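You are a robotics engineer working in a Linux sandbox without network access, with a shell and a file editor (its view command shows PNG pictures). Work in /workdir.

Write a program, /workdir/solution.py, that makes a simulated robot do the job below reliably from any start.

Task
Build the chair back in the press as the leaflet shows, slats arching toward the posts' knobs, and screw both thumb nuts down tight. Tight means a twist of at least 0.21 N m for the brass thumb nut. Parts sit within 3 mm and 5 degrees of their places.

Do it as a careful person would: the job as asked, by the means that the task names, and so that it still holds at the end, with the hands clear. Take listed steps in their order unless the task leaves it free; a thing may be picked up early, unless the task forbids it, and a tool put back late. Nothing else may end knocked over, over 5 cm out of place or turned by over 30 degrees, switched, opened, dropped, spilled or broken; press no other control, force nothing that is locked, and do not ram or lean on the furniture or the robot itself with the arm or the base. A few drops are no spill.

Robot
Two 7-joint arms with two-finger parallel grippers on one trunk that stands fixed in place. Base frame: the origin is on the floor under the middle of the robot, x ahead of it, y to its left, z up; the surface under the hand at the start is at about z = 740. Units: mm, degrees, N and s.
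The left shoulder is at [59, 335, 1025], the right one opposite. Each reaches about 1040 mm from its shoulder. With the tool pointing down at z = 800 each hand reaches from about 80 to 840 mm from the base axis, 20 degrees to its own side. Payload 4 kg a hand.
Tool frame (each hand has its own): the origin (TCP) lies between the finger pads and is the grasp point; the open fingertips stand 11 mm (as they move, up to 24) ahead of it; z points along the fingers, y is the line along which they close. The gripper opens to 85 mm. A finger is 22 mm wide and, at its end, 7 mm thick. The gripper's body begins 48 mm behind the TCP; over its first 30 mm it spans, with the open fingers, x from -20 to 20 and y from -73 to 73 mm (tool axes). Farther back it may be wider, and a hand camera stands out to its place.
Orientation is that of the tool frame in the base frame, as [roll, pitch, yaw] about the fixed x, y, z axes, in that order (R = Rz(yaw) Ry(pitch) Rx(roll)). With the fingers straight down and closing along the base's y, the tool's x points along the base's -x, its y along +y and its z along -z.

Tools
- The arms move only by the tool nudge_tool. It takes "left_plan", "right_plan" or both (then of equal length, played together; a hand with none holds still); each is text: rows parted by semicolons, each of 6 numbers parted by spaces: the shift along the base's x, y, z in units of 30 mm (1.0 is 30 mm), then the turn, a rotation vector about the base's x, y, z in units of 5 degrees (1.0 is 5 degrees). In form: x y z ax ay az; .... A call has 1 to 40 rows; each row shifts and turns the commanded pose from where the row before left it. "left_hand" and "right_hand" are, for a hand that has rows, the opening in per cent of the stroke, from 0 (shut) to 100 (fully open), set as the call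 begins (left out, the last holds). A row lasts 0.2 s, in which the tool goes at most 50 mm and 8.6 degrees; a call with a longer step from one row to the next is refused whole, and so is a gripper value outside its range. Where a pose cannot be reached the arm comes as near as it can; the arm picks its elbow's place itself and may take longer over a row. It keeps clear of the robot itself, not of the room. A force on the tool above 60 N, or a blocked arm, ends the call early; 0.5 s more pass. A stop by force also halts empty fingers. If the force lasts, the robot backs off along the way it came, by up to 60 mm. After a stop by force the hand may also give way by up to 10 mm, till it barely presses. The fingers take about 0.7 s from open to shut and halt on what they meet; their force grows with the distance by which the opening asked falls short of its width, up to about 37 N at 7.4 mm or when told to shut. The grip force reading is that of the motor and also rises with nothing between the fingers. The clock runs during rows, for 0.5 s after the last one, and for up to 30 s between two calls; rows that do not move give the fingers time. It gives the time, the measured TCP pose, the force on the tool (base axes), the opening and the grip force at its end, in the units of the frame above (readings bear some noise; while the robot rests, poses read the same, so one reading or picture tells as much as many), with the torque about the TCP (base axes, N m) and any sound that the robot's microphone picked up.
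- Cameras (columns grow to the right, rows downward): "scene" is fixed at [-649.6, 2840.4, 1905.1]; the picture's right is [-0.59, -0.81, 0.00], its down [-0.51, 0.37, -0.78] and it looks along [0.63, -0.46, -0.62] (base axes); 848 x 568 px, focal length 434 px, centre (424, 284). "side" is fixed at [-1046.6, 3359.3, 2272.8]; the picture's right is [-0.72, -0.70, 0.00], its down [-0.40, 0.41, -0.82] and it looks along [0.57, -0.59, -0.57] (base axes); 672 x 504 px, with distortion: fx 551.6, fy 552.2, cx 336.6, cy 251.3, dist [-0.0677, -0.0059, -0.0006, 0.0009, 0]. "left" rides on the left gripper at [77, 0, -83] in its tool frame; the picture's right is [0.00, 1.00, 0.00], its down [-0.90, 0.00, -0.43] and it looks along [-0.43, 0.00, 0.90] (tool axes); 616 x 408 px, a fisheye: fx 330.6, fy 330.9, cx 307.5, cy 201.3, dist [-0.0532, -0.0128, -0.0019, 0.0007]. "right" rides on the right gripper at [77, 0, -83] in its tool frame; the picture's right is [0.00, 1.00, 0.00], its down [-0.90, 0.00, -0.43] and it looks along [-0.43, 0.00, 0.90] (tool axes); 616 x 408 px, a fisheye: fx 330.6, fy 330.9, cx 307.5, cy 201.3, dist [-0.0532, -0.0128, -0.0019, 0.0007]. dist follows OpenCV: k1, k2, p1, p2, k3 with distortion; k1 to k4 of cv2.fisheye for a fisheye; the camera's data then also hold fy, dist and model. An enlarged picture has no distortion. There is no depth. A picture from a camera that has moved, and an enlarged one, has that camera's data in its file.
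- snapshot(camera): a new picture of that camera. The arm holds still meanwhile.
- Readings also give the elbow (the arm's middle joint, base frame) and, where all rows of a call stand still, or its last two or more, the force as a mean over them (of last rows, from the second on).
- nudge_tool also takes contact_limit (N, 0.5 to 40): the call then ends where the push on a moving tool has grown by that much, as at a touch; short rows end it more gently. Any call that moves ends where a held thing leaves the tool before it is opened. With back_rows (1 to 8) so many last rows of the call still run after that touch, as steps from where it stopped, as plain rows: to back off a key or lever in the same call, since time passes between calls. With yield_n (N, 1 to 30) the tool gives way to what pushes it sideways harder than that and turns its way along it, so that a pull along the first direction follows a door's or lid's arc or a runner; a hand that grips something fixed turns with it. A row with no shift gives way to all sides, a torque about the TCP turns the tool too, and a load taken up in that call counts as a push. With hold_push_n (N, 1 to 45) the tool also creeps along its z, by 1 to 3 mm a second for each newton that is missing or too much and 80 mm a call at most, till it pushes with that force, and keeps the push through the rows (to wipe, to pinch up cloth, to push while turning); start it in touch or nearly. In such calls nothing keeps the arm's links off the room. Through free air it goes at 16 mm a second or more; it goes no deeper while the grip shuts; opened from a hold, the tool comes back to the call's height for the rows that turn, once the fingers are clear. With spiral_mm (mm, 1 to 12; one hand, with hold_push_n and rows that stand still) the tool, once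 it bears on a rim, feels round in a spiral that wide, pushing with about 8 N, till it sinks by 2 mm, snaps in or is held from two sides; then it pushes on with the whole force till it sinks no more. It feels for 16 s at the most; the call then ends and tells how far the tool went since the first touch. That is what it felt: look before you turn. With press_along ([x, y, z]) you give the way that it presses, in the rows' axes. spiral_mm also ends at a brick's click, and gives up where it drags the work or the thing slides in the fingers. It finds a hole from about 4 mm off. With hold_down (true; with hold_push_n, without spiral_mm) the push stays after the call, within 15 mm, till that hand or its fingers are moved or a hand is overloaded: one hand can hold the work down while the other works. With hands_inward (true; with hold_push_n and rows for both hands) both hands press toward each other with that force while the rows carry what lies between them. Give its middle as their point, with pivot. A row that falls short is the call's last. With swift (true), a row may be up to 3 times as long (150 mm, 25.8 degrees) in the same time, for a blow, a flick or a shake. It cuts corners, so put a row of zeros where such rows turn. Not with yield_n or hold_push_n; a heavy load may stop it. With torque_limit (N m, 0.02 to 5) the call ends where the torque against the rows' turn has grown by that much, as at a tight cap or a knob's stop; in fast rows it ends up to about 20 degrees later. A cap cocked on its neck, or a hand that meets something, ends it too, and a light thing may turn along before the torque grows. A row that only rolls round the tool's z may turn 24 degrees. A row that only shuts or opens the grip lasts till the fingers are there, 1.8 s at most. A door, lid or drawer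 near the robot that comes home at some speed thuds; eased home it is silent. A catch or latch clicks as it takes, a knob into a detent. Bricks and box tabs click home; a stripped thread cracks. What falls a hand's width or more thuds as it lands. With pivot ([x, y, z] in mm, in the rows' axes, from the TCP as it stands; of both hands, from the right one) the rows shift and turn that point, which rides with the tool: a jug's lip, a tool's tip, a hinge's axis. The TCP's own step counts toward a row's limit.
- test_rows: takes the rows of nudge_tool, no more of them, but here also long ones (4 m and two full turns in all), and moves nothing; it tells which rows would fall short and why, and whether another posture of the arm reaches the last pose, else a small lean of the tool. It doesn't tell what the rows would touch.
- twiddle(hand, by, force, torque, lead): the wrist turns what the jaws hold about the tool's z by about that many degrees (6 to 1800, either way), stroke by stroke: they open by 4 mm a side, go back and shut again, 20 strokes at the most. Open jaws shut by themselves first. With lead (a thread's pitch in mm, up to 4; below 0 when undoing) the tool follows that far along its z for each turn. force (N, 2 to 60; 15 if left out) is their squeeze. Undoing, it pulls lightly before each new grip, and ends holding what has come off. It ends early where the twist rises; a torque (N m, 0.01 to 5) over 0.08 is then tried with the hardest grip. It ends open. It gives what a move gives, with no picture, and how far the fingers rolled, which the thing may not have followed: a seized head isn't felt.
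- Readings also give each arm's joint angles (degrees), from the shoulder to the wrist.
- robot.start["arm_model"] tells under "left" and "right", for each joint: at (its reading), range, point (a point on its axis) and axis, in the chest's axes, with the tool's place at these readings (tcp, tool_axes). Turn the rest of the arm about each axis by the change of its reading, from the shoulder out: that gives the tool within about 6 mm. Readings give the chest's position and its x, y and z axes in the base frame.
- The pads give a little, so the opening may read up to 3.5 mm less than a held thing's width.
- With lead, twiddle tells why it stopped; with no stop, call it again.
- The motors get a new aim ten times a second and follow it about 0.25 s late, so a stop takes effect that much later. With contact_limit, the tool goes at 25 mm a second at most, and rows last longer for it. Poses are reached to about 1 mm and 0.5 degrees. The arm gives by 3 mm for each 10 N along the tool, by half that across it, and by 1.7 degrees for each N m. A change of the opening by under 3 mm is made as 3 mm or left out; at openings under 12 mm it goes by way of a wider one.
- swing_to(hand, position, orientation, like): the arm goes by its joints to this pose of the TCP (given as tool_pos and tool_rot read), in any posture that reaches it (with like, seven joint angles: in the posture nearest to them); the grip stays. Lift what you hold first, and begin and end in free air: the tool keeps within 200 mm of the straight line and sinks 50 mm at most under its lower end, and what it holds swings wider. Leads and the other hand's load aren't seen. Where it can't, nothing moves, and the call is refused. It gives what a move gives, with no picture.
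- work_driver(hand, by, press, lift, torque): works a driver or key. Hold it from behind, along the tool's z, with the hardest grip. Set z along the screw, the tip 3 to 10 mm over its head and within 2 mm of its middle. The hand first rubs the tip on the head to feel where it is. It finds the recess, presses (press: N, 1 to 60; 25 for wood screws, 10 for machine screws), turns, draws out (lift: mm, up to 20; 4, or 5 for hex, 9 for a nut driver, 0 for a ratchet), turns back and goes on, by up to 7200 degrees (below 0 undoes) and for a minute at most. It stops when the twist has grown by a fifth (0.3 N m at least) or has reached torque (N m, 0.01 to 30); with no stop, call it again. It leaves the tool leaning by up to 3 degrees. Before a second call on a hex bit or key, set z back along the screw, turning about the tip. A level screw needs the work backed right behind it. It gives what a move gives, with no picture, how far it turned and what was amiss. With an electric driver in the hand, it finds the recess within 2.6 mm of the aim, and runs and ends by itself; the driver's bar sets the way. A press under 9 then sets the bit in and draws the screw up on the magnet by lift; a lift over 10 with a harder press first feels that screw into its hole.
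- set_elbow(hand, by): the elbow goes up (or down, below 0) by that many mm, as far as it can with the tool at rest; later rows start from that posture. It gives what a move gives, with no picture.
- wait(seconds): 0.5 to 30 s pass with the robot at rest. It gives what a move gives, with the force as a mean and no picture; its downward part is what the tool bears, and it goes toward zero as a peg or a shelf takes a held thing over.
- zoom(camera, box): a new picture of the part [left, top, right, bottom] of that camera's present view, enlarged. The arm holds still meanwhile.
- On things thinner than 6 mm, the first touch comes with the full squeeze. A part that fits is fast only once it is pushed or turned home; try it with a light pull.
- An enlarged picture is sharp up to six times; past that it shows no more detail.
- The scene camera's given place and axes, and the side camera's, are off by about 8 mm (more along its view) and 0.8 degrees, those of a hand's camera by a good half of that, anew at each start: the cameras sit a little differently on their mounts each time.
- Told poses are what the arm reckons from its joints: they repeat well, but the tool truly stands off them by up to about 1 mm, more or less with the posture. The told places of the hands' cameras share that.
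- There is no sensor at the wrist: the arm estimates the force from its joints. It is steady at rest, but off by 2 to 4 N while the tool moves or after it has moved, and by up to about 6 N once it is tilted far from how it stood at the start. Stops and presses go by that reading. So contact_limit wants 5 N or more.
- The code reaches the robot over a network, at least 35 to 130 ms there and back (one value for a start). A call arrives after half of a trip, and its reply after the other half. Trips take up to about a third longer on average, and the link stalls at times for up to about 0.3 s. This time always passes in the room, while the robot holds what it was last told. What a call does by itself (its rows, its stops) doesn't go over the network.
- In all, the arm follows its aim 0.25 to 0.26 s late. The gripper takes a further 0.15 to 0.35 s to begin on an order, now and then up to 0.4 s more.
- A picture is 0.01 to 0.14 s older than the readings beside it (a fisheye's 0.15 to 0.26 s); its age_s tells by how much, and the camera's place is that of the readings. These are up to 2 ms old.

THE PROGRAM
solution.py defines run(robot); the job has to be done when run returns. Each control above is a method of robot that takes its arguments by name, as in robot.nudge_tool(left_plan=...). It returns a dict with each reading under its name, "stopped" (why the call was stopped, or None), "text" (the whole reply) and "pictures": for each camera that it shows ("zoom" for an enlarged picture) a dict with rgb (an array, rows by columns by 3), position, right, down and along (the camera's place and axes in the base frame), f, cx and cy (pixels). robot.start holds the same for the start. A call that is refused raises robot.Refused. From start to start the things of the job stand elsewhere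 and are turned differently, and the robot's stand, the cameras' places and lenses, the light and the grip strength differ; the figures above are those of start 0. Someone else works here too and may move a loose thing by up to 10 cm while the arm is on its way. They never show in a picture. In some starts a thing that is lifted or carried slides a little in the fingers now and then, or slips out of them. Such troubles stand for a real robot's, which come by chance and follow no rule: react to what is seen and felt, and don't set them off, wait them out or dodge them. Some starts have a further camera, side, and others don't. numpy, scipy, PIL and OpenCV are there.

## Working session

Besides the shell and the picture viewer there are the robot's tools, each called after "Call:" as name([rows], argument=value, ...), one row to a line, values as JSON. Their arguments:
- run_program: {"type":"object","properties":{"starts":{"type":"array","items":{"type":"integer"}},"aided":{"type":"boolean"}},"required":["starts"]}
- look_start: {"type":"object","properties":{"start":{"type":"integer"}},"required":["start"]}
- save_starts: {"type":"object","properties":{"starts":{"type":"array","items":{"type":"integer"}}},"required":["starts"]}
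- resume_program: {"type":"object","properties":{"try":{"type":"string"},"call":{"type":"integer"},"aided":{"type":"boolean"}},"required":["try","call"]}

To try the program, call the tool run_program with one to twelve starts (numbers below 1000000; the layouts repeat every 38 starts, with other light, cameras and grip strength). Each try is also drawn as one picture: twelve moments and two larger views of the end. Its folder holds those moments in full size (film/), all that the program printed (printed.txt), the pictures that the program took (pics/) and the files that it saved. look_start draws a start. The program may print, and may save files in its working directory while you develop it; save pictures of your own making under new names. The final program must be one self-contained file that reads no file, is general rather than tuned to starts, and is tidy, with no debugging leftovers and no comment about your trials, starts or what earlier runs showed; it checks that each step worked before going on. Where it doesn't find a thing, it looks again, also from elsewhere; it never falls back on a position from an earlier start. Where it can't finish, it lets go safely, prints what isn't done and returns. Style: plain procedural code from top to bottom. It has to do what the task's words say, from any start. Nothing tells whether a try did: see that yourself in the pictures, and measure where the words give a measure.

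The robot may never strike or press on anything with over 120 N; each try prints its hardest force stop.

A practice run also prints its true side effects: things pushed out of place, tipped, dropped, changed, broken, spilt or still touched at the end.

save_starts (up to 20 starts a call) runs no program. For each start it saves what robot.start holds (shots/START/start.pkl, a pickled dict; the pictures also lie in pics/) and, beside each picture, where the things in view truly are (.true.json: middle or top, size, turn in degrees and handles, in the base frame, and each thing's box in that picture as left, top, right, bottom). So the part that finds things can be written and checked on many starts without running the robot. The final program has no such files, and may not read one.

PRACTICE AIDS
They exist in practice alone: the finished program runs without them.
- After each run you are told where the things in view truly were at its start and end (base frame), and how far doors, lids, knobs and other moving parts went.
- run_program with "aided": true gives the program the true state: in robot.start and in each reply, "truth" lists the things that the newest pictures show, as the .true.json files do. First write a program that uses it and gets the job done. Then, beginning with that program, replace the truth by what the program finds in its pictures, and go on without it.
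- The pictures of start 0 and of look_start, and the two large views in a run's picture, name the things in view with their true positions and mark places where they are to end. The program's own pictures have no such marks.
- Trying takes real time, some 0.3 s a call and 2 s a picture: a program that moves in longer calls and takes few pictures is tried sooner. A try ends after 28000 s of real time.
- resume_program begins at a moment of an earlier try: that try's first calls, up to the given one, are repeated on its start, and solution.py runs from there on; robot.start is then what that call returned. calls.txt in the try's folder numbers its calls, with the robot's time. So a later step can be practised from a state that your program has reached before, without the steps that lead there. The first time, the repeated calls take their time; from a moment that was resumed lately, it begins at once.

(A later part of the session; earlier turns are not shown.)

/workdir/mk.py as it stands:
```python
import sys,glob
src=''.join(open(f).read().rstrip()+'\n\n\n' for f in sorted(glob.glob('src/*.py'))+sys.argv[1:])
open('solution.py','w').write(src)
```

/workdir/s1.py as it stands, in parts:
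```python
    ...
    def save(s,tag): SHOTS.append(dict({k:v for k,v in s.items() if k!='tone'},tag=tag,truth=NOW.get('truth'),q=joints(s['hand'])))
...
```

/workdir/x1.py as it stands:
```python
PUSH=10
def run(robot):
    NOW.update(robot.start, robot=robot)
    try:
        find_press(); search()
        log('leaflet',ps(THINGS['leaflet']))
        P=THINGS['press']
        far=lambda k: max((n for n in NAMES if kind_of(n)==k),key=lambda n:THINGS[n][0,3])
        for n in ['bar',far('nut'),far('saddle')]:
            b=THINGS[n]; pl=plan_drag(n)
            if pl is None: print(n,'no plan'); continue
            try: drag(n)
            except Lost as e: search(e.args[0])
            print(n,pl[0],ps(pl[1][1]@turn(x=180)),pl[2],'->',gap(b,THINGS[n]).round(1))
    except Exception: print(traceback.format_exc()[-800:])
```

```bash
cd /workdir && cat src/g_plan.py src/d_look.py; cat src/z_log.py | cut -c1-200
```

```text
# ---------------------------------------------------------------- choosing a grasp

THINGS = {}      # name -> pose of each thing whose place is known; a name begins with the thing's kind
MISSED = {}      # name -> the tool poses in which the fingers failed to get hold of a part
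BACK_OFF, LIFT = 70.0, 50.0
Reach = namedtuple("Reach", "cost pose width track")


def kind_of(name):
    return name.split()[0]


def part_of(name):
    return PARTS[kind_of(name)]


def span_of(name):
    """How far a part reaches from its middle."""
    return np.linalg.norm(part_of(name)["points"], axis=1).max()


def stances_of(name):
    """For each outline that a part may show, the ways in which it then lies."""
    return {key: LYING.get(key, []) + ways for key, ways in UPSET.items() if kind_of(key) == kind_of(name)}


def ways_of(name):
    return [way for ways in stances_of(name).values() for way in ways]


def alike_nearest(name, place, pose):
    """Of the poses in which a part fills a place alike, the one that is turned most like the given pose."""
    return min(place @ part_of(name)["alike"], key=lambda each: size(gap(each, pose)[3:]))


def things_but(*names):
    return [(part_of(name), pose) for name, pose in THINGS.items() if name not in names]


def solid_blocks(*names):
    """The blocks that cover all known things but the named ones."""
    return [(place @ pose, half) for thing, place in things_but(*names) for pose, half in thing["blocks"]]


def blocks_but(*names):
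    """What the arms must keep clear of: the room round the press, and all known things but the named ones."""
    press = THINGS["press"]
    fixed = [block(-345, 600, -600, 1500, -120, 1.2), block(-1500, 1500, -700, -486, -700, 1500),
             block(115, 330, 395, 900, 0, 290), block(330, 500, -700, 1500, 0, 1500),
             block(-330, 330, 545, 1300, 0, 330)]
    if "rack" not in THINGS:
        fixed += [block(-400, 200, -500, 600, 0, 160), block(90, 330, -420, 120, 0, 290)]
    return [(press @ pose, half) for pose, half in fixed] + [block(-260, -110, -90, 90, 0, 2200)] + solid_blocks(*names)


def hand_room(poses, width, blocks):
    balls = hand_balls(width)
    return room_for(carried(poses, balls), balls[:, 3], blocks)


def pick_path(pose, lift=LIFT):
    return [pose @ shift(z=-BACK_OFF), pose, shift(z=lift) @ pose]


def place_path(pose, drop):
    return [shift(z=drop) @ pose, pose, pose @ shift(z=-BACK_OFF)]


def rough_costs(hand, name, poses, height, width, blocks, part_pose):
    """For tool poses at a part, a quick cost (infinite where the hand won't fit) and the opening to come with."""
    cost, wide = np.full(len(poses), np.inf), np.zeros(len(poses))
    reach = np.array([stretch(hand, p) for p in (poses, shift(z=height) @ poses, poses @ shift(z=-BACK_OFF))])
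    index = np.flatnonzero((reach.min(axis=0) > 262) & (reach.max(axis=0) < 729) & (poses[:, 2, 2] < -0.2))
    for some in (blocks[:1], blocks):
        if len(index):
            index = index[hand_room(poses[index], width, some) > 0]
    own = [(part_pose @ pose, half) for pose, half in part_of(name)["blocks"]]
    for extra in (6, 10, 16):
        if not len(index):
            break
        ways = [poses[index] @ shift(z=-back) for back in (0, 12, 25, 45)]
        spare = np.min([hand_room(way, width + extra, blocks[1:]) for way in ways], axis=0)
        fits = (spare > 0) & (hand_room(ways[0], width + extra, blocks[:1]) > 0)
        fits &= hand_room(ways[0], width + extra, own) > -1
        index, tight = index[fits], (16 - extra) / 5 + 0.6 * np.maximum(0, 4 - spare[fits])
        wide[index[tight < cost[index]]], cost[index] = width + extra, np.minimum(cost[index], tight)
    for pose in MISSED.get(name, ()):
        cost += 4 * (np.linalg.norm((poses - pose) * (30, 30, 30, 1), axis=(1, 2)) < 16)
    across = np.maximum(0, poses[:, 1, 3] * -SIDE[hand] - 60) / 200
    awkward = np.maximum(0, reach.max(axis=0) - 660) / 25 + np.maximum(0, 340 - reach.min(axis=0)) / 40
    return cost + across + awkward, wide


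def facing(hand, poses):
    """A small cost for tool poses whose camera is not on the side away from the shoulder."""
    away = unit((poses[:, :3, 3] - shoulder_of(hand)) * (1, 1, 0))
    return 0.5 * (1 - (unit(poses[:, :3, 0] * (1, 1, 0)) * away).sum(axis=1))


def reachable(hand, poses, costs, widths, path, height, blocks):
    """Those of the likeliest tool poses at a part that the arm can come to and leave again."""
    order = [k for k in np.argsort(costs + facing(hand, poses))[:5] if np.isfinite(costs[k])]
    tried = [(k, *best_track(hand, path(poses[k], height), widths[k], blocks)) for k in order]
    return [Reach(costs[k] + cost, poses[k], widths[k], track) for k, cost, track in tried if track is not None]


def choose_grasp(name, start, goal, drop, grasps):
    """The best of the grasps for taking a part from a pose and lowering it by `drop` to its goal, or None."""
    alike, blocks, options = part_of(name)["alike"], blocks_but(name), []
    for hand, (grasp, width, cost) in itertools.product(HANDS, grasps):
        picks, places = start @ alike @ grasp, goal @ alike @ grasp
        if max(picks[:, 2, 2].min(), places[:, 2, 2].min()) < -0.2:
            pick_cost, pick_wide = rough_costs(hand, name, picks, LIFT, width, blocks, start)
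            if np.isfinite(pick_cost.min()):
                place_cost, place_wide = rough_costs(hand, name, places, drop, width, blocks, goal)
                options.append((cost + pick_cost.min() + place_cost.min(), cost, hand, grasp, width,
                                (picks, pick_cost, pick_wide, pick_path, LIFT),
                                (places, place_cost, place_wide, place_path, drop)))
    best = {"cost": np.inf}
    for count, (rough, cost, hand, grasp, width, *ends) in enumerate(sorted(options, key=lambda option: option[0])):
        if rough + 1.0 >= best["cost"] or (count > 12 and "hand" in best):
            break
        for pick, place in itertools.product(*(reachable(hand, *end, blocks) for end in ends)):
            total = cost + pick.cost + place.cost + effort(pick.track[-1], place.track[0]) * span_of(name) / 30000
            if total < best["cost"]:
                best = {"cost": total, "name": name, "hand": hand, "width": width, "held": inv(grasp),
                        "pick": pick.pose, "pick width": pick.width,
                        "goal": place.pose @ inv(grasp), "place width": place.width}
    return best if "hand" in best else None


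def plan_move(name, start, goal, drop):
    return (choose_grasp(name, start, goal, drop, part_of(name)["grasps"])
            or choose_grasp(name, start, goal, drop, part_of(name)["odd"]))


def upset(name, pose, goal):
    """By how many degrees a part must be tipped to lie as it does at its goal."""
    return np.degrees(np.arccos(np.clip(((pose @ part_of(name)["alike"])[:, 2, :3] @ goal[2, :3]).max(), -1, 1)))


def plan_roll(name, pose, goal, drop):
    """The hand, the tool's path and the pose after, for tipping a long part on the table toward its goal; or None."""
    roll, blocks, options = ROLLS.get(kind_of(name)), blocks_but(name), []
    if not roll or pose[2, 3] > TABLE + 18 or abs(pose[2, 0]) > 0.02:
        return None
    level = shift(*apply(pose, (roll.along, 0, 0))) @ turn(z=yaw_of(pose))
    _, across, height = apply(inv(level) @ pose, part_of(name)["solids"][0]).T
    for way in (1, -1):
        edge = level @ shift(0, -way * np.abs(across[height < height.min() + 2]).max(), height.min())
        *stroke, whole = (edge @ turn(x=way * x) @ inv(edge) for x in [*np.linspace(0, roll.sweep, 7), roll.angle])
        after = whole @ pose
        if upset(name, after, goal) > upset(name, pose, goal) - 20 and not plan_move(name, after, goal, drop):
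            continue
        grasps = holds((0, 0, 0), (0, 180), roll.width, (-15, 0, 15, 30), roll.depths, liked=0)
        for hand, (grasp, _, cost) in itertools.product(HANDS, rolled(grasps, [way * roll.first])):
            path = [tipped @ level @ grasp for tipped in stroke]
            path = [path[0] @ shift(z=-BACK_OFF), *path, path[-1] @ shift(z=-BACK_OFF)]
            cost += best_track(hand, path, roll.width + 7, blocks)[0] + max(0, -SIDE[hand] * level[1, 3]) / 100
            options += [(cost, hand, path, after)] * bool(np.isfinite(cost))
    return min(options, key=lambda option: option[0])[1:] if options else None


def stopovers(name, way):
    """Poses in which a part could lie in this way on the table, those with most room round them first."""
    press, balls = THINGS["press"], part_of(name)["balls"]
    poses = np.array([press @ shift(x, y) @ turn(z=yaw) @ way for x in range(-300, -99, 25)
                      for y in range(-330, 331, 30) for yaw in CHANCE.uniform(0, 360, 4)])
    edge, half = block(-900, -365, -900, 900, 0, 900)
    spare = room_for(carried(poses, balls), balls[:, 3], blocks_but(name)[1:] + [(press @ edge, half)])
    order = np.argsort(np.abs(poses[:, 1, 3]) / 10 - spare + CHANCE.normal(0, 4, len(poses)))
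    return poses[order[spare[order] > 15][:12]]


def plan_stopover(name, goal, drop):
    """A plan for laying a part down so that it can then be taken to its goal.

    Failing that, it is laid in the open, as near to its right way up as it can be brought."""
    start, nearest = THINGS[name], None
    for way in sorted(ways_of(name), key=lambda way: upset(name, way, goal)):
        for pose in stopovers(name, way) if upset(name, way, goal) < upset(name, start, goal) + 30 else ():
            plan = plan_move(name, start, pose, LIFT)
            if plan and (plan_move(name, pose, goal, drop) or plan_roll(name, pose, goal, drop)):
                return plan
            nearest = nearest or plan
    return nearest


# ---------------------------------------------------------------- bringing the hands into place


def look_at(hand, points, toward, distance, others=()):
    """Bring a free hand's camera to bear on the points, out of the other arm's way; tells whether it got there."""
    blocks = blocks_but()
    goal = viewpoint(hand, points, np.array(toward, float), distance, blocks, [joints(OTHER[hand]), *others])
    if goal is None or not travel(hand, goal, blocks):
        return False
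    if opening(hand) < 80:
        grip(hand, 85)
    return True


def far_end(name, pose, hand):
    """The end of a long part that this hand's camera should watch: the lower one, or that on its side."""
    points = apply(pose, part_of(name)["points"])
    return points[np.argmax(0.2 * SIDE[hand] * points[:, 1] - points[:, 2])]


def watch(hand, point, toward, others=()):
    return look_at(hand, point + box(-40, 40, -60, 60, -30, 50), np.multiply(toward, (1, SIDE[hand], 1)), 330, others)


def park(hand):
    return travel(hand, PARKED[hand], blocks_but())


def go(hand, path, width, name):
    """Bring a hand to where a path begins, in a posture from which it can follow it; the other arm makes way."""
    track, other = best_track(hand, path, width, blocks_but(name))[1], OTHER[hand]
    if track is None:
        raise Trouble(f"cannot reach there for the {kind_of(name)}")
    passed = np.vstack([np.linspace(joints(hand), track[0], 8)[1:], track])
    for attempt in range(3):
        if attempt or apart(hand, passed, width, LOAD[hand], [joints(other)]).min() < 25:
            if not park(other) and park(hand):
                park(other)
        if apart(hand, track, width, LOAD[hand], [joints(other)]).min() > 0 and travel(hand, track[0], blocks_but()):
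            return track
    raise Trouble(f"found no free way for the {kind_of(name)}")
# ---------------------------------------------------------------- taking pictures

LENS = {}      # for each hand, its camera's data and that camera's pose in the tool's frame


def arms_in_view(hand, pose):
    """Balls that cover what a hand's camera may see of the robot with the tool at the pose."""
    balls = hand_balls(opening(hand))
    balls = balls[(balls[:, 2] > -95) & (balls[:, 0] < 50)]
    other = OTHER[hand]
    centres, radii = arm_balls(other, joints(other), opening(other), NOTHING)
    return np.vstack([np.c_[apply(pose, balls[:, :3]), balls[:, 3]], np.c_[centres[0], radii]])


def as_shot(picture, hand):
    tone = np.log(cv2.GaussianBlur(picture["rgb"].astype(np.float32), (0, 0), 0.6) + 25.0)
    return dict(picture, hand=hand, told=tool(hand) @ LENS[hand]["mount"], tone=tone, size=tone.shape[1::-1],
                tool=tool(hand), arms=arms_in_view(hand, tool(hand)))


def first_shot(hand):
    """The picture that a hand's camera took at the start, which also tells its lens and its mount."""
    picture = NOW["robot"].start["pictures"][hand]
    told = shift(*picture["position"])
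    told[:3, :3] = Rotation.from_matrix(np.c_[picture["right"], picture["down"], picture["along"]]).as_matrix()
    LENS[hand] = dict(picture, hand=hand, size=picture["rgb"].shape[1::-1], mount=inv(tool(hand)) @ told)
    return as_shot(picture, hand)


def planned_shot(hand, pose=None):
    """Without its pixels, the picture that a hand's camera would take with the tool here or at the pose."""
    pose = tool(hand) if pose is None else pose
    return dict(LENS[hand], told=pose @ LENS[hand]["mount"], arms=arms_in_view(hand, pose))


def snapshot(hand):
    return as_shot(call("snapshot", camera=hand)["pictures"][hand], hand)


def enlarge(hand, points, margin=8.0):
    """Enlarged pictures of those of the points that are in view, with a margin (mm) round them."""
    whole = planned_shot(hand)
    points = points[in_picture(whole, points)]
    if not len(points):
        return []
    pixels = project(whole, points)
    spans, middle = np.ptp(pixels, axis=0), (pixels.min(axis=0) + pixels.max(axis=0)) / 2
    if spans.max() > 300:
        side = (pixels > middle)[:, np.argmax(spans)]
        return enlarge(hand, points[side], margin) + enlarge(hand, points[~side], margin)
    nearest = np.linalg.norm(points - whole["told"][:3, 3], axis=1).min()
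    half = np.clip(spans.max() / 2 + margin * whole["f"] / nearest, 45, min(whole["size"]) / 2 - 2)
    middle = np.clip(middle, half, np.array(whole["size"]) - 1 - half)
    reply = call("zoom", camera=hand, box=[int(v) for v in np.r_[middle - half, middle + half]])
    return [as_shot(reply["pictures"]["zoom"], hand)]


def in_sight(hand, part, pose, others, tool_pose=None):
    """The points of a part's edges that a hand's camera sees with the tool here or at the given pose."""
    return apply(pose, part["points"][visible_edges(part, pose, planned_shot(hand, tool_pose), others)[0]])


def view_cost(hand, poses, points, toward, distance):
    """How poorly tool poses show the points, seen from about that distance on the side `toward`."""
    cameras = poses @ LENS[hand]["mount"]
    local = np.einsum("nji,nkj->nki", cameras[:, :3, :3], points[None] - cameras[:, None, :3, 3])
    radius = np.maximum(np.hypot(local[..., 0], local[..., 1]), 1e-6)
    off = np.degrees(np.arctan2(radius, local[..., 2])) / radius
    side, down = np.abs(local[..., 0] * off), local[..., 1] * off
    fingers = np.minimum(down - 3, np.maximum(side - 11, down - 26))
    outside = np.maximum(np.maximum(side - 44, -down - 28), np.maximum(fingers, 0)).max(axis=1)
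    away = cameras[:, :3, 3] - points.mean(axis=0)
    angle = np.degrees(np.arccos(np.clip(unit(away) @ unit(toward), -1, 1)))
    farther = np.log(np.linalg.norm(away, axis=1) / distance)
    return outside + 20 * np.maximum(0, poses[:, 2, 2] + 0.25) + (angle / 16) ** 2 + (farther / 0.28) ** 2


def viewpoint(hand, points, toward, distance, blocks, others):
    """The best posture for looking at the points, clear of the other arm in the given postures, or None."""
    here, (low, high) = joints(hand), limits(hand)
    usual = CHANCE.normal((0, 25, 0, 95, 0, 55, 0), (50, 25, 40, 30, 50, 35, 90), (2500, 7))
    angles = np.vstack([here, CHANCE.normal(here, 25, (1500, 7)), usual])
    for spread in (16, 11, 8, 5, 3, 0):
        angles = np.clip(angles, low + 2, high - 2)
        cost = view_cost(hand, chain(hand, angles)[2], points, toward, distance)
        cost += np.abs(angles - here).max(axis=1) / 60 + (np.abs(angles - here).max(axis=1) > 0.5) * 0.4
        order = np.argsort(cost)[:250]
        angles, cost = angles[order], cost[order]
        cost += np.maximum(0, 30 - room(hand, angles, 85, NOTHING, blocks, [])) / 2
        cost += np.maximum(0, 45 - apart(hand, angles, 85, NOTHING, others)) / 3
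        cost += np.maximum(0, 1 - slack(hand, angles) / 20) ** 2
        best = angles[np.argsort(cost)[:30]]
        angles = np.vstack([best, CHANCE.normal(np.repeat(best, 40, axis=0), spread)])
    return best[0] if room(hand, best[0], 85, NOTHING, blocks, others)[0] > 15 else None
# ---- dev logging
import pickle, time, traceback
np.set_printoptions(precision=2, suppress=True, linewidth=200)
LOGF=[None]; NCALL=[0]; NFIT=[0]; TRUE={}; T0=time.time()
def log(*a):
    if LOGF[0] is None: LOGF[0]=open('log.txt','w')
    print(*a,file=LOGF[0],flush=True)
def tilt_of(pose):
    return float(np.degrees(np.arccos(np.clip(pose[2, 2], -1, 1))))
def ps(p): return '(%.1f %.1f %.1f y%.1f t%.1f)'%(*p[:3,3],yaw_of(p),tilt_of(p))
_call = call
def call(control, **a):
    try: r = _call(control, **a)
    except NOW['robot'].Refused as e:
        log('   REFUSED',control,e,{k:np.round(v).tolist() for k,v in a.items() if k in('position','orientation','like','box')}); raise
    NCALL[0]+=1
    h = a.get('hand') or ('left' if 'left_plan' in a else 'right' if 'right_plan' in a else None)
    if h:
        opts={k:v for k,v in a.items() if k not in ('hand','left_plan','right_plan','position','orientation','like')}
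        ex=[l for l in r['text'].split('\n') if l and not l.startswith(('left_','right_','clock','chest','left joints','right joints','stops so','hardest press'))]
        log('   #%d %.0fs %s %s'%(NCALL[0],r['clock'],control[:5],h[0]), r[h+'_tool_pos'], r[h+'_tool_rot'], 'F', r[h+'_force'], 'T',r[h+'_ft_torque'],'w', r[h+'_gripper_width'], 'J', [int(v) for v in
    return r
_as_shot=as_shot
def as_shot(picture,hand):
    s=_as_shot(picture,hand); s['call']=NCALL[0]; s['truth']=NOW.get('truth'); return s
KINDS={'ash chair post':'post','short oak rung':'rung','arched cherry slat':'slat','walnut saddle block':'saddle','press bar':'bar','steel washer':'washer','brass thumb nut':'nut','parts block':'rack'
def nearest_truth(pose,shots,kind=None):
    best=None
    for s in shots:
        for t in s.get('truth') or []:
            if kind and KINDS.get(t['name'])!=kind: continue
            c=pose[:3,3]+(6.3*pose[:3,0] if 'slat' in t['name'] else 0); d=c-t['centre']
            if best is None or size(d)<best[0]: best=(size(d),d,t)
    return '' if best is None or best[0]>150 else 'true %s d%s y%s t%s'%(KINDS.get(best[2]['name'],best[2]['name']),best[1].round(1),best[2]['yaw'],best[2]['tilt'])
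_fit=fit
def fit(part,pose,shots,free,others=(),scanned=3):
    import sys
    t=time.time(); r=_fit(part,pose,shots,free,others,scanned); f=sys._getframe(1)
    while f.f_code.co_name.startswith('<') or f.f_code.co_name in('fit_near_or_far','fits_at'): f=f.f_back
    name=next((v for v in (f.f_locals.get('each'),f.f_locals.get('name')) if isinstance(v,str)),''); NFIT[0]+=1
    log('  fit%d %s %s %s sure %.2f ev %.0f moved %s -> %s %s [%.1fs]'%(NFIT[0],f.f_code.co_name,name,''.join(s['hand'][0] for s in shots),r[1],r[2],gap(pose,r[0]).round(1),ps(r[0]),nearest_truth(r[0]
    for s in shots:
        if not s.get('saved'):
            pickle.dump({k:v for k,v in s.items() if k!='tone'},open('shot%d%s.pkl'%(s['call'],s['hand'][0]),'wb')); s['saved']=1
    key=lambda p: next((k for k,v in PARTS.items() if v is p),None) or {k:v for k,v in p.items()}
    pickle.dump(dict(part=key(part),pose=pose,shots=[('%d%s'%(s['call'],s['hand'][0]),s['told'],s['arms']) for s in shots],free=free,others=[(key(p),q) for p,q in others],scanned=scanned,result=r,moun
    return r
def traced(name,show=lambda a,r:''):
    fn=globals()[name]
    def wrap(*a,**k):
        t=time.time()
        try: r=fn(*a,**k)
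        except Trouble as e:
            log('  !! %s raised %r'%(name,e)); raise
        except Exception as e:
            if name in('build','free_hand'): log('  !! build CRASH Error',traceback.format_exc())
            raise
        log(' %s %s [%.1fs]'%(name,show(a,r),time.time()-t)); return r
    globals()[name]=wrap
traced('look_over',lambda a,r:ps(THINGS[a[0]])+' up %s %s'%(THINGS[a[0]][:3,2].round(1),nearest_truth(THINGS[a[0]],[NOW],'post'))); traced('roll_over'); traced('plan_roll',lambda a,r:'none' if r is No
traced('calibrate',lambda a,r:'%s %s %s'%(ps(THINGS['press']),MOUNT_ERROR['right'],MOUNT_ERROR['left']))
traced('choose_grasp',lambda a,r:a[0]+(' none' if r is None else ' %s cost %.1f w%g/%g/%g pick %s place %s'%(r['hand'],r['cost'],r['width'],r['pick width'],r['place width'],ps(r['pick']@turn(x=180)),p
traced('look_at',lambda a,r:'%s %s cost %.1f'%(a[0],r,view_cost(a[0],tool(a[0])[None],a[1],np.array(a[2],float),a[3])[0]))
traced('route',lambda a,r:'%s %s'%(a[0],None if r is None else len(r)))
traced('plan_drag',lambda a,r:'%s %s %s'%(r[0],ps(r[1][1]),r[2])); traced('go',lambda a,r:a[0]); traced('search'); traced('take'); traced('put'); traced('free_hand'); traced('set_down'); traced('audit
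traced('sits',lambda a,r:'%s %s %s'%(a[0],r,gap(a[2],a[1]).round(1)))
traced('plan_strokes',lambda a,r:str(r)); traced('measure_nut',lambda a,r:'sunk %.2f'%a[1]['sunk']); traced('stroke',lambda a,r:'%s %s'%(a[2],r)); traced('screw')
def save_state():
    state=dict(THINGS=THINGS,BUILT={n:[k for k,s in enumerate(STEPS) if s is t][0] for n,t in BUILT.items()},RIDERS=RIDERS,MOUNT_ERROR=MOUNT_ERROR,AIM=AIM,LAST_SEEN=LAST_SEEN,FALLEN=FALLEN,TURNING=TUR
    pickle.dump(state,open('state%d.pkl'%NCALL[0],'wb'))
_search=search
def search():
    save_state()
    log('=== %d built, at call %d clock %.0f real %.0f missing %s'%(len(BUILT),NCALL[0],NOW['clock'],time.time()-T0,missing()))
    if len(BUILT)>=STOP_AFTER: raise SystemExit
    return _search()
_swing=swing
def swing(hand,goal):
    r=_swing(hand,goal)
    if not r: log('  SWING OFF',hand,goal.round(),joints(hand).round())
    return r
STOP_AFTER=99
_run=run
def run(robot):
    try: _run(robot)
    except SystemExit: pass
    except Exception: log(traceback.format_exc()); print(traceback.format_exc()[-600:])
    log('=== end clock %.0f real %.0f'%(NOW['clock'],time.time()-T0))
```

```bash
cd /workdir && cat src/c_fit.py; grep -n "^def \|^[A-Z_]* *=" src/b_arm.py src/a_geom.py | cut -c1-160
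```

```text
# ---------------------------------------------------------------- fitting shapes to pictures

MOUNT_ERROR = {"left": np.zeros(6), "right": np.zeros(6)}
SURE = 0.45      # how sure a fit must be to count


def camera_of(shot, error=None):
    """The true pose of the camera that took a picture: x to the right, y down, z along its view."""
    error = MOUNT_ERROR[shot["hand"]] if error is None else error
    return shot["told"] @ frame(error[:3], error[3:])


def project(shot, points, error=None):
    local = apply(inv(camera_of(shot, error)), points)
    if shot.get("model") != "fisheye":
        return local[..., :2] / np.maximum(local[..., 2:], 1.0) * shot["f"] + (shot["cx"], shot["cy"])
    radius = np.maximum(np.hypot(local[..., 0], local[..., 1]), 1e-9)
    angle = np.minimum(np.arctan2(radius, local[..., 2]), 1.5)
    bent = angle * np.polyval(np.r_[shot["dist"][::-1], 1.0], angle ** 2)
    return local[..., :2] * (bent / radius)[..., None] * (shot["f"], shot["fy"]) + (shot["cx"], shot["cy"])


def in_picture(shot, points):
    pixels, ahead = project(shot, points), unit(apply(inv(camera_of(shot)), points))[..., 2]
    return ((pixels > 3) & (pixels < np.array(shot["size"]) - 4)).all(axis=-1) & (ahead > 0.55)


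def hidden(points, eye, things):
    """Which of the points cannot be seen from the eye for the things (shape, pose) in between."""
    out = np.zeros(len(points), bool)
    starts = points + 3.0 * unit(eye - points)
    for part, pose in things:
        back = inv(pose)
        start, end = apply(back, starts), apply(back, eye)
        for planes in part["planes"]:
            near = start @ planes[:, :3].T + planes[:, 3] + 0.05
            far = end @ planes[:, :3].T + planes[:, 3] + 0.05
            cross = near / np.where(np.abs(near - far) < 1e-9, 1e-9, near - far)
            enter = np.where(near > 0, np.where(far > 0, 2.0, cross), 0.0).max(axis=1)
            leave = np.where((near <= 0) & (far > 0), cross, 1.0).min(axis=1)
            out |= enter < leave
    return out


def behind(points, eye, balls):
    """Which of the points lie behind any of the balls (x, y, z, radius), seen from the eye."""
    ahead = unit(points - eye) @ (balls[:, :3] - eye).T
    passed = ((balls[:, :3] - eye) ** 2).sum(axis=1) - ahead ** 2 < balls[:, 3] ** 2
    return (passed & (ahead > 0) & (ahead < np.linalg.norm(points - eye, axis=1)[:, None])).any(axis=1)


def visible_edges(part, pose, shot, others):
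    """Indices of the part's edge samples that should show in the picture, and how plainly each should."""
    eye = camera_of(shot)[:3, 3]
    view = unit(apply(inv(pose), eye) - part["points"])
    one, two = (view * part["one"]).sum(axis=1), (view * part["two"]).sum(axis=1)
    outline = (one > 0) != (two > 0)
    crease = part["sharp"] & (np.minimum(one, two) > 0.12)
    index = np.flatnonzero((outline | crease) & (np.abs((view * part["along"]).sum(axis=1)) < 0.995))
    points = apply(pose, part["points"][index])
    clear = in_picture(shot, points) & ~behind(points, eye, shot["arms"])
    index = index[clear][~hidden(points[clear], eye, [(part, pose)] + list(others))]
    return index, np.select([outline[index], one[index] == two[index]], [1.0, 0.5], 0.15)


def edge_profiles(part, pose, shot, others, reach):
    """How much the picture looks like an edge at offsets (mm) across each visible edge sample."""
    index, plain = visible_edges(part, pose, shot, others)
    if len(index) < 3:
        return None
    points = apply(pose, part["points"][index])
    pixels = project(shot, points)
    along = unit(project(shot, points + 0.3 * part["along"][index] @ pose[:3, :3].T) - pixels)
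    across = along[:, ::-1] * (1, -1)
    ray = points - camera_of(shot)[:3, 3]
    aside = unit(np.cross(ray, part["along"][index] @ pose[:3, :3].T))
    scale = np.abs(((project(shot, points + aside) - pixels) * across).sum(axis=1))
    pitch = max(0.7 / np.median(scale), reach / 60)
    offsets = np.arange(-np.ceil(reach / pitch) - 4, np.ceil(reach / pitch) + 5) * pitch
    line = pixels[:, None] + across[:, None] * (offsets[None] * scale[:, None])[..., None]
    colour = 0.0
    for slide in (-1.2, -0.6, 0.0, 0.6, 1.2):
        spot = (line + along[:, None] * np.maximum(1.0, 0.5 * scale)[:, None, None] * slide).astype(np.float32)
        colour = colour + cv2.remap(shot["tone"], spot[..., 0], spot[..., 1], cv2.INTER_LINEAR,
                                    borderMode=cv2.BORDER_REPLICATE) / 5
    slope = np.linalg.norm(gaussian_filter1d(colour, 1.2, axis=1, order=1), axis=2)
    peak = (slope[:, 1:-1] > slope[:, :-2]) & (slope[:, 1:-1] >= slope[:, 2:])
    rows, columns = np.nonzero(peak)
    before, here, after = (slope[rows, columns + k] for k in range(3))
    where = offsets[columns + 1] + pitch * 0.5 * (before - after) / (before - 2 * here + after)
    strength = here ** 2 / (here ** 2 + 0.03 ** 2)
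    keep = strength > 0.05
    return {"shot": shot, "local": part["points"][index], "pixels": pixels, "across": across / scale[:, None],
            "rows": rows[keep], "where": where[keep], "strength": strength[keep], "pitch": pitch, "plain": plain}


def offsets_of(profile, pose, error=None):
    """How far (mm) each sample would move across its edge with the part at this pose."""
    moved = project(profile["shot"], apply(pose, profile["local"]), error) - profile["pixels"]
    return (moved * profile["across"]).sum(axis=1)


def pull_of(profile, offsets, width):
    """For each sample, the way to the best edge near its offset and how much that edge counts."""
    away = profile["where"] - offsets[profile["rows"]]
    weight = profile["strength"] * np.exp(-0.5 * (away / max(width, 0.8 * profile["pitch"])) ** 2)
    order = np.argsort(weight)
    way, best = np.zeros(len(offsets)), np.zeros(len(offsets))
    way[profile["rows"][order]], best[profile["rows"][order]] = away[order], weight[order]
    return way, best


def scan(profiles, slopes, steps, width):
    """The edge support at each of many small steps of the pose."""
    support = np.zeros(len(steps))
    for profile, slope in zip(profiles, slopes):
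        cell = max(width, profile["pitch"]) / 2
        half = int(np.abs(profile["where"]).max(initial=1.0) / cell) + 6
        table = np.zeros((len(slope), 2 * half + 1), np.float32)
        for k in range(-4, 5):
            column = np.round(profile["where"] / cell).astype(int) + k
            value = profile["strength"] * np.exp(-0.125 * (column - profile["where"] / cell) ** 2)
            np.maximum.at(table, (profile["rows"], column + half), value)
        some = np.arange(0, len(slope), 1 + len(slope) // 400)
        column = np.clip(np.round(slope[some] @ steps.T / cell).astype(int) + half, 0, 2 * half)
        support += table[some[:, None], column].sum(axis=0) * len(slope) / len(some)
    return support


def fit(part, pose, shots, free, others=(), scanned=3):
    """Fit a part's pose to pictures; gives the pose, how sure it is (0 to 1) and the evidence in all.

    `free` holds the ways in which the pose may be off: rows of shift and turn in base axes, each
    as long as the largest error expected. The first `scanned` of them are searched through. The
    first two are shifts, and it is sure only if the edges that fix either of them were found."""
    free = np.array(free, float)
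    total = np.zeros(len(free))
    for width in (None, 0.6, 0.35, 0.2):
        reach = 2.5
        if width is None:
            corners = part["points"]
            spans = np.array([np.linalg.norm(apply(nudged(pose, way), corners) - apply(pose, corners), axis=1).max()
                              for way in free[:scanned]])
            reach = max(reach, size(spans))
        profiles = [p for p in (edge_profiles(part, pose, shot, others, reach) for shot in shots) if p]
        if not profiles:
            return pose, 0.0, -np.inf
        slopes = [np.array([offsets_of(p, nudged(pose, 0.01 * way)) * 100 for way in free]).T for p in profiles]
        step = np.zeros(len(free))
        if width is None:
            width = max(0.5, float(spans.prod() / 1200) ** (1 / scanned))
            axes = [np.linspace(-1, 1, 2 * int(np.ceil(span / width)) + 1) for span in spans]
            steps = np.zeros((int(np.prod([len(a) for a in axes])), len(free)))
            steps[:, :scanned] = np.array(np.meshgrid(*axes)).reshape(scanned, -1).T
            support = scan(profiles, slopes, steps, width)
            step = steps[np.argmax(support * (1 - 0.03 * (steps ** 2).sum(axis=1)))]
        for _ in range(6):
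            pulls = [pull_of(p, slope @ step, width) for p, slope in zip(profiles, slopes)]
            way, weight = np.hstack([w for w, _ in pulls]), np.hstack([w for _, w in pulls])
            slope = np.vstack(slopes)
            step = step + np.linalg.solve(slope.T @ (slope * weight[:, None]) + 2 * np.eye(len(free)),
                                          slope.T @ (way * weight) - 2 * (total + step))
        pose, total = nudged(pose, step @ free), total + step
    found = np.hstack([pull_of(p, slope @ step, 0.5)[1] for p, slope in zip(profiles, slopes)])
    plain = np.hstack([p["plain"] for p in profiles])
    fixing = np.vstack(slopes)[:, :2] / np.linalg.norm(free[:2, :3], axis=1).clip(1) * np.sqrt(plain)[:, None]
    shares = np.linalg.solve(fixing.T @ fixing + 2 * np.eye(2), fixing.T @ (fixing * found[:, None]) + np.eye(2))
    return pose, float(np.linalg.eigvals(shares).real.min()), float((found - 0.35) @ plain)


def fit_near_or_far(part, pose, shots, ways, others):
    """Fit a part that is most likely close to the pose; `ways` gives the ways for a spread (mm)."""
    near, far = (fit(part, pose, shots, ways(spread), others) for spread in (4, 13))
    return far if far[1] > SURE and far[2] > near[2] + 0.1 * abs(near[2]) + 6 else near
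src/b_arm.py:3:HANDS = ("right", "left")
src/b_arm.py:4:OTHER = {"left": "right", "right": "left"}
src/b_arm.py:5:SIDE = {"left": 1, "right": -1}
src/b_arm.py:7:PARKED = {"left": np.array([-35.0, -20, 0, 95, 0, 80, 0]), "right": np.array([0.0, -25, 0, 90, 0, 85, 0])}
src/b_arm.py:8:NOW = {}      # the robot and its latest readings
src/b_arm.py:9:AIM = {}      # the pose that each tool was last told to take
src/b_arm.py:10:NOTHING = np.zeros((0, 4))
src/b_arm.py:11:LOAD = {"left": NOTHING, "right": NOTHING}      # balls round what a hand holds, in its frame
src/b_arm.py:12:CHANCE = np.random.default_rng(0)
src/b_arm.py:19:def call(control, **arguments):
src/b_arm.py:25:def tool(hand):
src/b_arm.py:31:def joints(hand):
src/b_arm.py:35:def opening(hand):
src/b_arm.py:39:def chain(hand, angles):
src/b_arm.py:55:def jacobian(points, axes, poses):
src/b_arm.py:60:def settle(hand, angles, pose, rounds=3):
src/b_arm.py:72:def shoulder_of(hand):
src/b_arm.py:76:def stretch(hand, poses):
src/b_arm.py:81:def postures(hand, pose):
src/b_arm.py:106:def limits(hand):
src/b_arm.py:113:def slack(hand, angles):
src/b_arm.py:119:def strain(hand, angles):
src/b_arm.py:125:def between(start, end, length, angle):
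src/b_arm.py:135:def fingertip(width):
src/b_arm.py:140:def hand_balls(width):
src/b_arm.py:152:def carried(poses, balls):
src/b_arm.py:156:def arm_balls(hand, angles, width, load):
src/b_arm.py:166:def room_for(centres, radii, blocks):
src/b_arm.py:180:def apart(hand, angles, width, load, others):
src/b_arm.py:192:def room(hand, angles, width, load, blocks, others=None):
src/b_arm.py:203:def tracks_along(hand, angles, path, width, blocks):
src/b_arm.py:216:def can_follow(hand, path, width, blocks):
src/b_arm.py:220:def best_track(hand, path, width, blocks):
src/b_arm.py:232:def effort(start, end):
src/b_arm.py:238:def free_share(starts, targets, free):
src/b_arm.py:251:def shortened(way, free):
src/b_arm.py:261:def route(hand, goal, blocks, straight):
src/b_arm.py:308:def swing(hand, goal):
src/b_arm.py:331:def travel(hand, goal, blocks):
src/b_arm.py:344:def move(hand, poses, speed=150, width=None, rest=0, **options):
src/b_arm.py:363:def grip(hand, width):
src/b_arm.py:367:def move_exactly(hand, pose, span):
src/a_geom.py:18:UP = np.array([0.0, 0.0, 1.0])
src/a_geom.py:21:def frame(at=(0, 0, 0), turn=(0, 0, 0)):
src/a_geom.py:28:def shift(x=0.0, y=0.0, z=0.0):
src/a_geom.py:32:def turn(x=0.0, y=0.0, z=0.0):
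src/a_geom.py:36:def inv(pose):
src/a_geom.py:40:def apply(pose, points):
src/a_geom.py:44:def nudged(pose, step):
src/a_geom.py:51:def gap(start, end):
src/a_geom.py:57:def size(vector):
src/a_geom.py:61:def unit(vectors):
src/a_geom.py:66:def yaw_of(pose):
src/a_geom.py:70:def aim(at, heading, pitch):
src/a_geom.py:78:def box(x0, x1, y0, y1, z0, z1):
src/a_geom.py:82:def ring(radius, z, x=0.0, y=0.0, sides=24):
src/a_geom.py:87:def lathe(profile, x=0.0, y=0.0, sides=24):
src/a_geom.py:91:def rectangle(half_x, half_y, z, x=0.0, y=0.0):
src/a_geom.py:95:def shape(solids, marks=(), spacing=2.0):
src/a_geom.py:130:def joined(things, radius=np.inf):
```

```bash
cd /workdir && cat > cs.py <<'E'
import sys,glob,itertools
d=glob.glob('/workdir/runs/%03d_start%s'%(int(sys.argv[1]),sys.argv[2]))[0]
a,b=int(sys.argv[3]),int(sys.argv[4])
L=[l.split() for l in open(d+'/calls.txt')]
out=''
for l in L[a-1:b]:
    n=int(l[0]); c={'zoom':'z','swing_to':'W','nudge_tool':'n','snapshot':'S'}.get(l[3],'?')
    out+=(' [%d %ss]'%(n,l[1].split('.')[0]) if n%10==0 else '')+c
print(out)
E
python3 cs.py 52 141 200 420; echo; python3 cs.py 52 148 200 360; echo; python3 cs.py 52 149 70 330; ls runs/052_start141/pics | head -8; ls runs/052_start141/pics | wc -l; cat runs/052_start141/pics/$(ls runs/052_start141/pics | grep json | sed -n 12p)
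```

```text
 [200 287s]nnnWnWWWnW [210 306s]Wnnzznnnnz [220 320s]znnzzWWnnz [230 332s]nnnnWnnWnn [240 348s]zWnzWnWnSz [250 364s]zzzzzWWnzW [260 384s]WnWWnnnnnn [270 401s]nWWnnzWnzW [280 426s]nWWnnnnnnn [290 453s]WWnnzWnzWn [300 478s]WWnnnnnnnW [310 494s]WnnzWnzWWn [320 522s]nnnnnnWnnz [330 537s]zWWnnnnnnn [340 560s]WWnnzWnzWn [350 590s]WnnnnnnnWn [360 605s]zWWnnzWWnn [370 631s]nnnnnWnnzz [380 652s]WWnnnnnnnW [390 672s]WnnzzWWnnn [400 693s]nnnnWWnnzz [410 723s]WWnnnnnnnW [420 741s]W

 [200 308s]zznnzzWWnW [210 325s]WnnznnnnWW [220 344s]nnWnnzWnnz [230 367s]WnWnSzzzzz [240 372s]zWnWnSzzzz [250 380s]zzWnzWnWnS [260 393s]zzzzzzWnzW [270 400s]nzWnWnSzzz [280 406s]zzzWWnzWnW [290 424s]WnSzzzzzzW [300 431s]WnzWnzWnzW [310 443s]nSzzzzzzWn [320 450s]zWnzWnzWWn [330 472s]WnSzzzzzzW [340 478s]nzWnzWnzWW [350 490s]nWnSzzzzzz [360 498s]W

 [70 82s]nnnWWnWnzz [80 97s]znnnnzzznn [90 107s]zzWnnznnnn [100 128s]WWnWnnWnnz [110 144s]WWnnzWWnWn [120 162s]SzzzzzzWWn [130 169s]zWWnzWWnzW [140 193s]WnzWnSzzzz [150 198s]zzWWnzWnzz [160 210s]zWWnSzzzzz [170 217s]zWWnWWWnzW [180 248s]WnzWWWWnzW [190 267s]WnSzzzzWnS [200 272s]zzzzzzWWWn [210 280s]zzWWnzWWWn [220 297s]zWWnSzzzzz [230 308s]WWnzWWnzWW [240 326s]WnSzzzzzzW [250 333s]WWnzWnzWWn [260 345s]zWWnzWWnSz [270 356s]zzzzzWnzWW [280 367s]nzWnzWnzWn [290 378s]SzzzzzzWnz [300 386s]WnSzzzWnzz [310 397s]WnzWnSzzzW [320 408s]nSzzzzzzWn [330 417s]W
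000_left.json
000_left.png
000_right.json
000_right.png
000_scene.json
000_scene.png
000_side.json
000_side.png
322
{"position": [585.8, -97.4, 1113.9], "right": [0.3414, 0.9336, 0.1091], "down": [0.7834, -0.3468, 0.5158], "along": [0.5195, -0.0906, -0.8497], "f": 512.6, "cx": 392.1, "cy": 442.8, "age_s": 0.197}
```

```bash
cd /workdir && ls runs/052_start149/pics | grep png | sed -n 20,60p | tr '\n' ' '; sed -n 92,112p runs/052_start149/calls.txt | tr '\n' ';'; sed -n 255,373p src/b_arm.py
```

```text
030_zoom.png 031_zoom.png 032_zoom.png 036_right.png 037_zoom.png 038_zoom.png 039_zoom.png 040_zoom.png 041_zoom.png 042_zoom.png 043_zoom.png 047_right.png 048_zoom.png 052_zoom.png 056_zoom.png 057_zoom.png 060_zoom.png 061_zoom.png 065_zoom.png 075_zoom.png 076_zoom.png 091_zoom.png 092_zoom.png 093_zoom.png 099_zoom.png 1004_left.png 1005_zoom.png 1006_zoom.png 1009_left.png 100_zoom.png 1010_zoom.png 1011_zoom.png 1012_zoom.png 1013_zoom.png 1016_left.png 1017_zoom.png 1018_zoom.png 1019_zoom.png 101_zoom.png 1025_right.png 1026_zoom.png 92 117.0 s swing_to;93 117.7 s nudge_tool;94 119.1 s nudge_tool;95 119.2 s zoom;96 120.5 s nudge_tool;97 122.8 s nudge_tool;98 124.2 s nudge_tool;99 125.5 s nudge_tool;100 128.7 s swing_to;101 131.7 s swing_to;102 132.5 s nudge_tool;103 134.0 s swing_to;104 135.2 s nudge_tool;105 136.7 s nudge_tool;106 139.8 s swing_to;107 140.5 s nudge_tool;108 141.9 s nudge_tool;109 141.9 s zoom;110 144.9 s swing_to;111 147.7 s swing_to;112 148.4 s nudge_tool;    best = [(0.0, [])] + [(np.inf, [])] * (len(way) - 1)
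    for a, b in zip(first[clear], second[clear]):
        best[b] = min(best[b], (best[a][0] + effort(way[a], way[b]) + 20, best[a][1] + [b]))
    return best[-1][0], list(way[best[-1][1]])


def route(hand, goal, blocks, straight):
    """Postures through which the arm can swing to the goal without touching anything, or None.

    Trees of free swings are grown from both ends until they meet."""
    ends, width = np.array([joints(hand), goal]), opening(hand)
    swept = LOAD[hand][:, 3] + 0.12 * np.linalg.norm(LOAD[hand][:, :3], axis=1)      # a long load swings wide

    def spare(angles):
        poses = chain(hand, angles)[2]
        return np.c_[room(hand, angles, width, LOAD[hand], blocks), room_for(carried(poses, LOAD[hand]), swept, blocks),
                     -100 * poses[:, 2, 2] + 22]

    def free(angles):
        wanted = (tight + 1.5 * np.abs(angles[:, None] - ends).max(axis=2)[..., None]).min(axis=1)
        return (spare(angles) >= np.minimum(22, wanted)).all(axis=1)

    def grow(tree, targets):
        tips = np.array([branch[-1] for branch in tree])
        nearest = effort(tips[:, None], targets).argmin(axis=0)
        shares = free_share(tips[nearest], targets, free)
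        stops = tips[nearest] + (np.where(shares < 1, 0.7 * shares, 1)[:, None] * (targets - tips[nearest]))
        new = [tree[k] + [stop] for k, stop in zip(nearest, stops)]
        tree += [branch for branch in new if effort(*branch[-2:]) > 8]
        return new, shares == 1

    tight = spare(ends) - 2
    if straight and free_share(ends[:1], ends[1:], free)[0] == 1:
        return [goal]
    line, trees = np.linspace(*ends, 5), [[[end]] for end in ends]
    raised = [settle(hand, angles[None], shift(x=-back, z=up) @ pose, 5)[0][0]
              for angles, pose in zip(line, chain(hand, line)[2])
              for up, back in ((70, 0), (140, 40), (220, 100), (60, 120))]
    for count in range(30):
        near = np.vstack([raised, line, (line + PARKED[hand]) / 2])
        targets = np.clip(CHANCE.normal(near, min(45, 4 * (count - straight) ** 2 + 1)), *limits(hand))
        mine = grow(trees[count % 2], targets)[0]
        theirs, met = grow(trees[1 - count % 2], np.array([branch[-1] for branch in mine]))
        ways = [np.array(a + b[-2::-1])[::1 - count % 2 * 2] for a, b, there in zip(mine, theirs, met) if there]
        if ways:
            ways = sorted(ways, key=lambda way: effort(way[:-1], way[1:]).sum())[:4]
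            return min((shortened(way, free) for way in ways), key=lambda result: result[0])[1]
    return None


# ---------------------------------------------------------------- moving


def swing(hand, goal):
    """Go by the joints, in pieces short enough for the tool to keep near a straight line; tells if it got there."""
    def by_halves():
        return swing(hand, (start + goal) / 2) and swing(hand, goal)

    start = joints(hand)
    track = chain(hand, np.linspace(start, goal, 21))[2]
    places = track[:, :3, 3]
    if (np.linalg.norm(places - np.linspace(places[0], places[-1], 21), axis=1).max() > 150
            or places[:, 2].min() < places[[0, -1], 2].min() - 35):
        return by_halves()
    try:
        call("swing_to", hand=hand, position=places[-1].tolist(), like=goal.tolist(),
             orientation=Rotation.from_matrix(track[-1, :3, :3]).as_euler("xyz", degrees=True).tolist())
    except NOW["robot"].Refused:
        return np.abs(goal - start).max() > 25 and by_halves()
    AIM[hand] = tool(hand) if NOW["stopped"] else track[-1]
    if NOW["stopped"]:
        raise Trouble(NOW["stopped"])
    elbows = chain(hand, [joints(hand), goal])[0][:, 3]
    return size(elbows[1] - elbows[0]) < 50 and np.abs(joints(hand) - goal)[3:].max() < 12


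def travel(hand, goal, blocks):
    """Swing to a posture; tells whether a way there was found."""
    for attempt in range(5):
        if np.abs(goal - joints(hand)).max() < 0.5:
            return True
        stops = route(hand, goal, blocks, attempt == 0)
        if stops is None:
            break
        if all(swing(hand, stop) for stop in stops):
            return not move(hand, [], rest=1)
    return False


def move(hand, poses, speed=150, width=None, rest=0, **options):
    """Take the tool along straight lines through the poses; tells whether it was stopped on the way."""
    steps = [AIM[hand]]
    for pose in poses:
        steps += between(steps[-1], pose, speed * 0.2, 8.5)
    steps += steps[-1:] * rest
    if width is not None:
        options[hand + "_hand"] = float(np.clip(width / 0.85, 0, 100))
    for first in range(0, len(steps) - 1, 40):
        piece = steps[first:first + 41]
        rows = [gap(a, b) / (30, 30, 30, 5, 5, 5) for a, b in zip(piece, piece[1:])]
        call("nudge_tool", **{hand + "_plan": ";".join(" ".join(f"{v:.5f}" for v in row) for row in rows)}, **options)
        AIM[hand] = piece[-1]
        if NOW["stopped"]:
            AIM[hand] = tool(hand)
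            return True
    return False


def grip(hand, width):
    move(hand, [], width=width, rest=1)


def move_exactly(hand, pose, span):
    """Take the tool to a pose, and make up for what it falls short by at the far end of a span."""
    move(hand, [pose], 80, rest=1)
    for _ in range(2):
        short = gap(tool(hand), pose)
        if size(short[:3]) + np.radians(size(short[3:])) * span > 0.7:
            move(hand, [nudged(AIM[hand], 0.8 * short)], rest=1)
```

```bash
cd /workdir && ls runs/052_start149/pics | grep png | awk -F_ '$1>=90 && $1<=150' | tr '\n' ' '; cat > pm.py <<'E'
import sys,glob
from PIL import Image
d=glob.glob('/workdir/runs/%03d_start%s'%(int(sys.argv[1]),sys.argv[2]))[0]
fs=[f for n in sys.argv[3:] for f in glob.glob(d+'/pics/%03d_*.png'%int(n))]
ims=[Image.open(f).convert('RGB') for f in fs]
ims=[i.resize((int(i.width*400/i.height),400)) for i in ims]
rows=[[]]
for i in ims:
    if sum(j.width for j in rows[-1])+i.width>1420: rows.append([])
    rows[-1].append(i)
o=Image.new('RGB',(max(sum(j.width for j in r) for r in rows),400*len(rows)))
for k,r in enumerate(rows):
    x=0
    for i in r: o.paste(i,(x,400*k)); x+=i.width
o.save('/workdir/v/a.png'); print([f.split('/')[-1] for f in fs])
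E
python3 pm.py 52 149 $(ls runs/052_start149/pics | grep png | awk -F_ '$1>=102 && $1<=134 {print $1+0}' | sort -n | head -6)
```

```text
091_zoom.png 092_zoom.png 093_zoom.png 099_zoom.png 100_zoom.png 101_zoom.png 105_zoom.png 106_zoom.png 111_zoom.png 128_zoom.png 134_zoom.png 141_left.png 142_zoom.png 143_zoom.png 144_zoom.png 145_zoom.png 146_zoom.png 147_zoom.png ['105_zoom.png', '106_zoom.png', '111_zoom.png', '128_zoom.png', '134_zoom.png']
```

View /workdir/v/a.png

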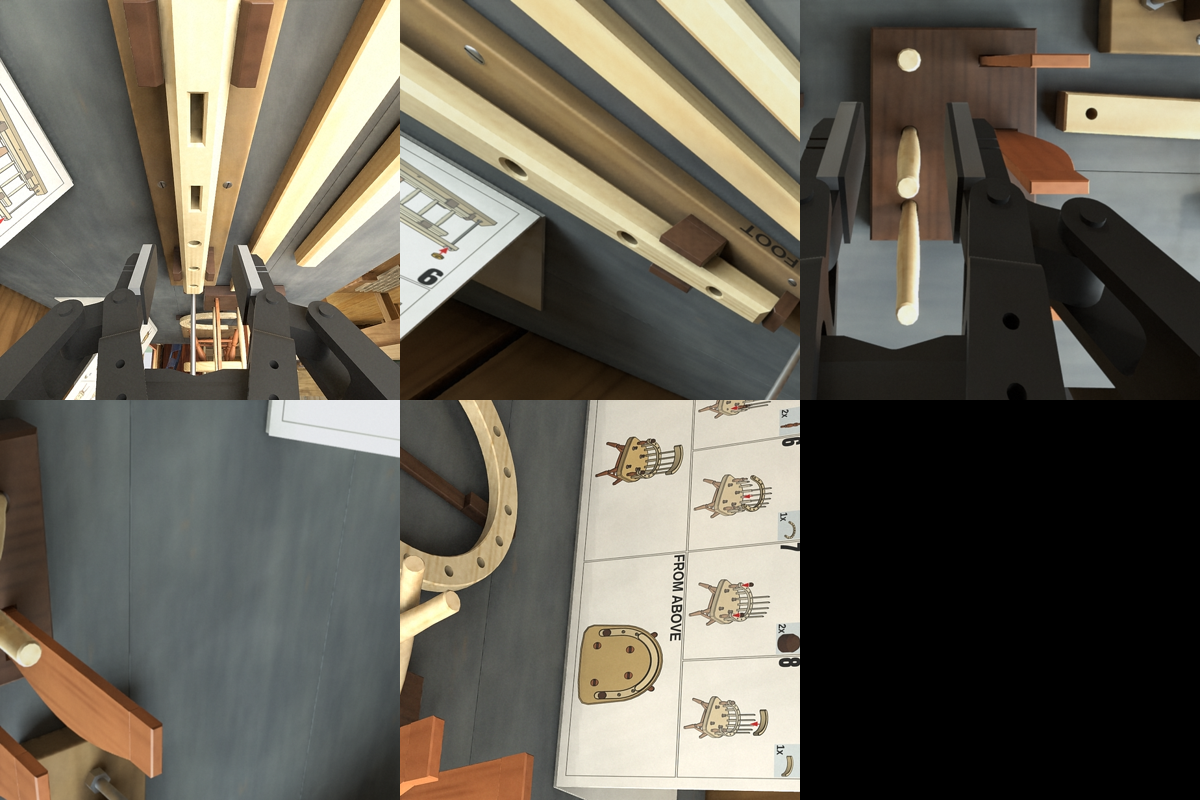

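```bash
cd /workdir && cp -r src src_bak7 && echo "STOP_AFTER=1" > x1.py && python3 mk.py x1.py && python3 cs.py 50 130 90 260
```

```text
 [90 110s]znnnnnnWnW [100 127s]WnnWnnzWnn [110 142s]zWnWnSzzzz [120 157s]WnzWnzWnSz [130 166s]zzzzzSzzzz [140 168s]zzWnWnSzzz [150 176s]zzzWnWnSzz [160 184s]zzzzWnzWWn [170 202s]WnzWnzWnWn [180 218s]SzzzzzzWnz [190 228s]WnzWnzWnzW [200 240s]nWnSzzzWnz [210 251s]WnzWnWWnSz [220 261s]zzzzzWWnzW [230 272s]nzWWnWWnzW [240 294s]WnzWnWWnSz [250 302s]zzzzzWnWWn [260 309s]S
```

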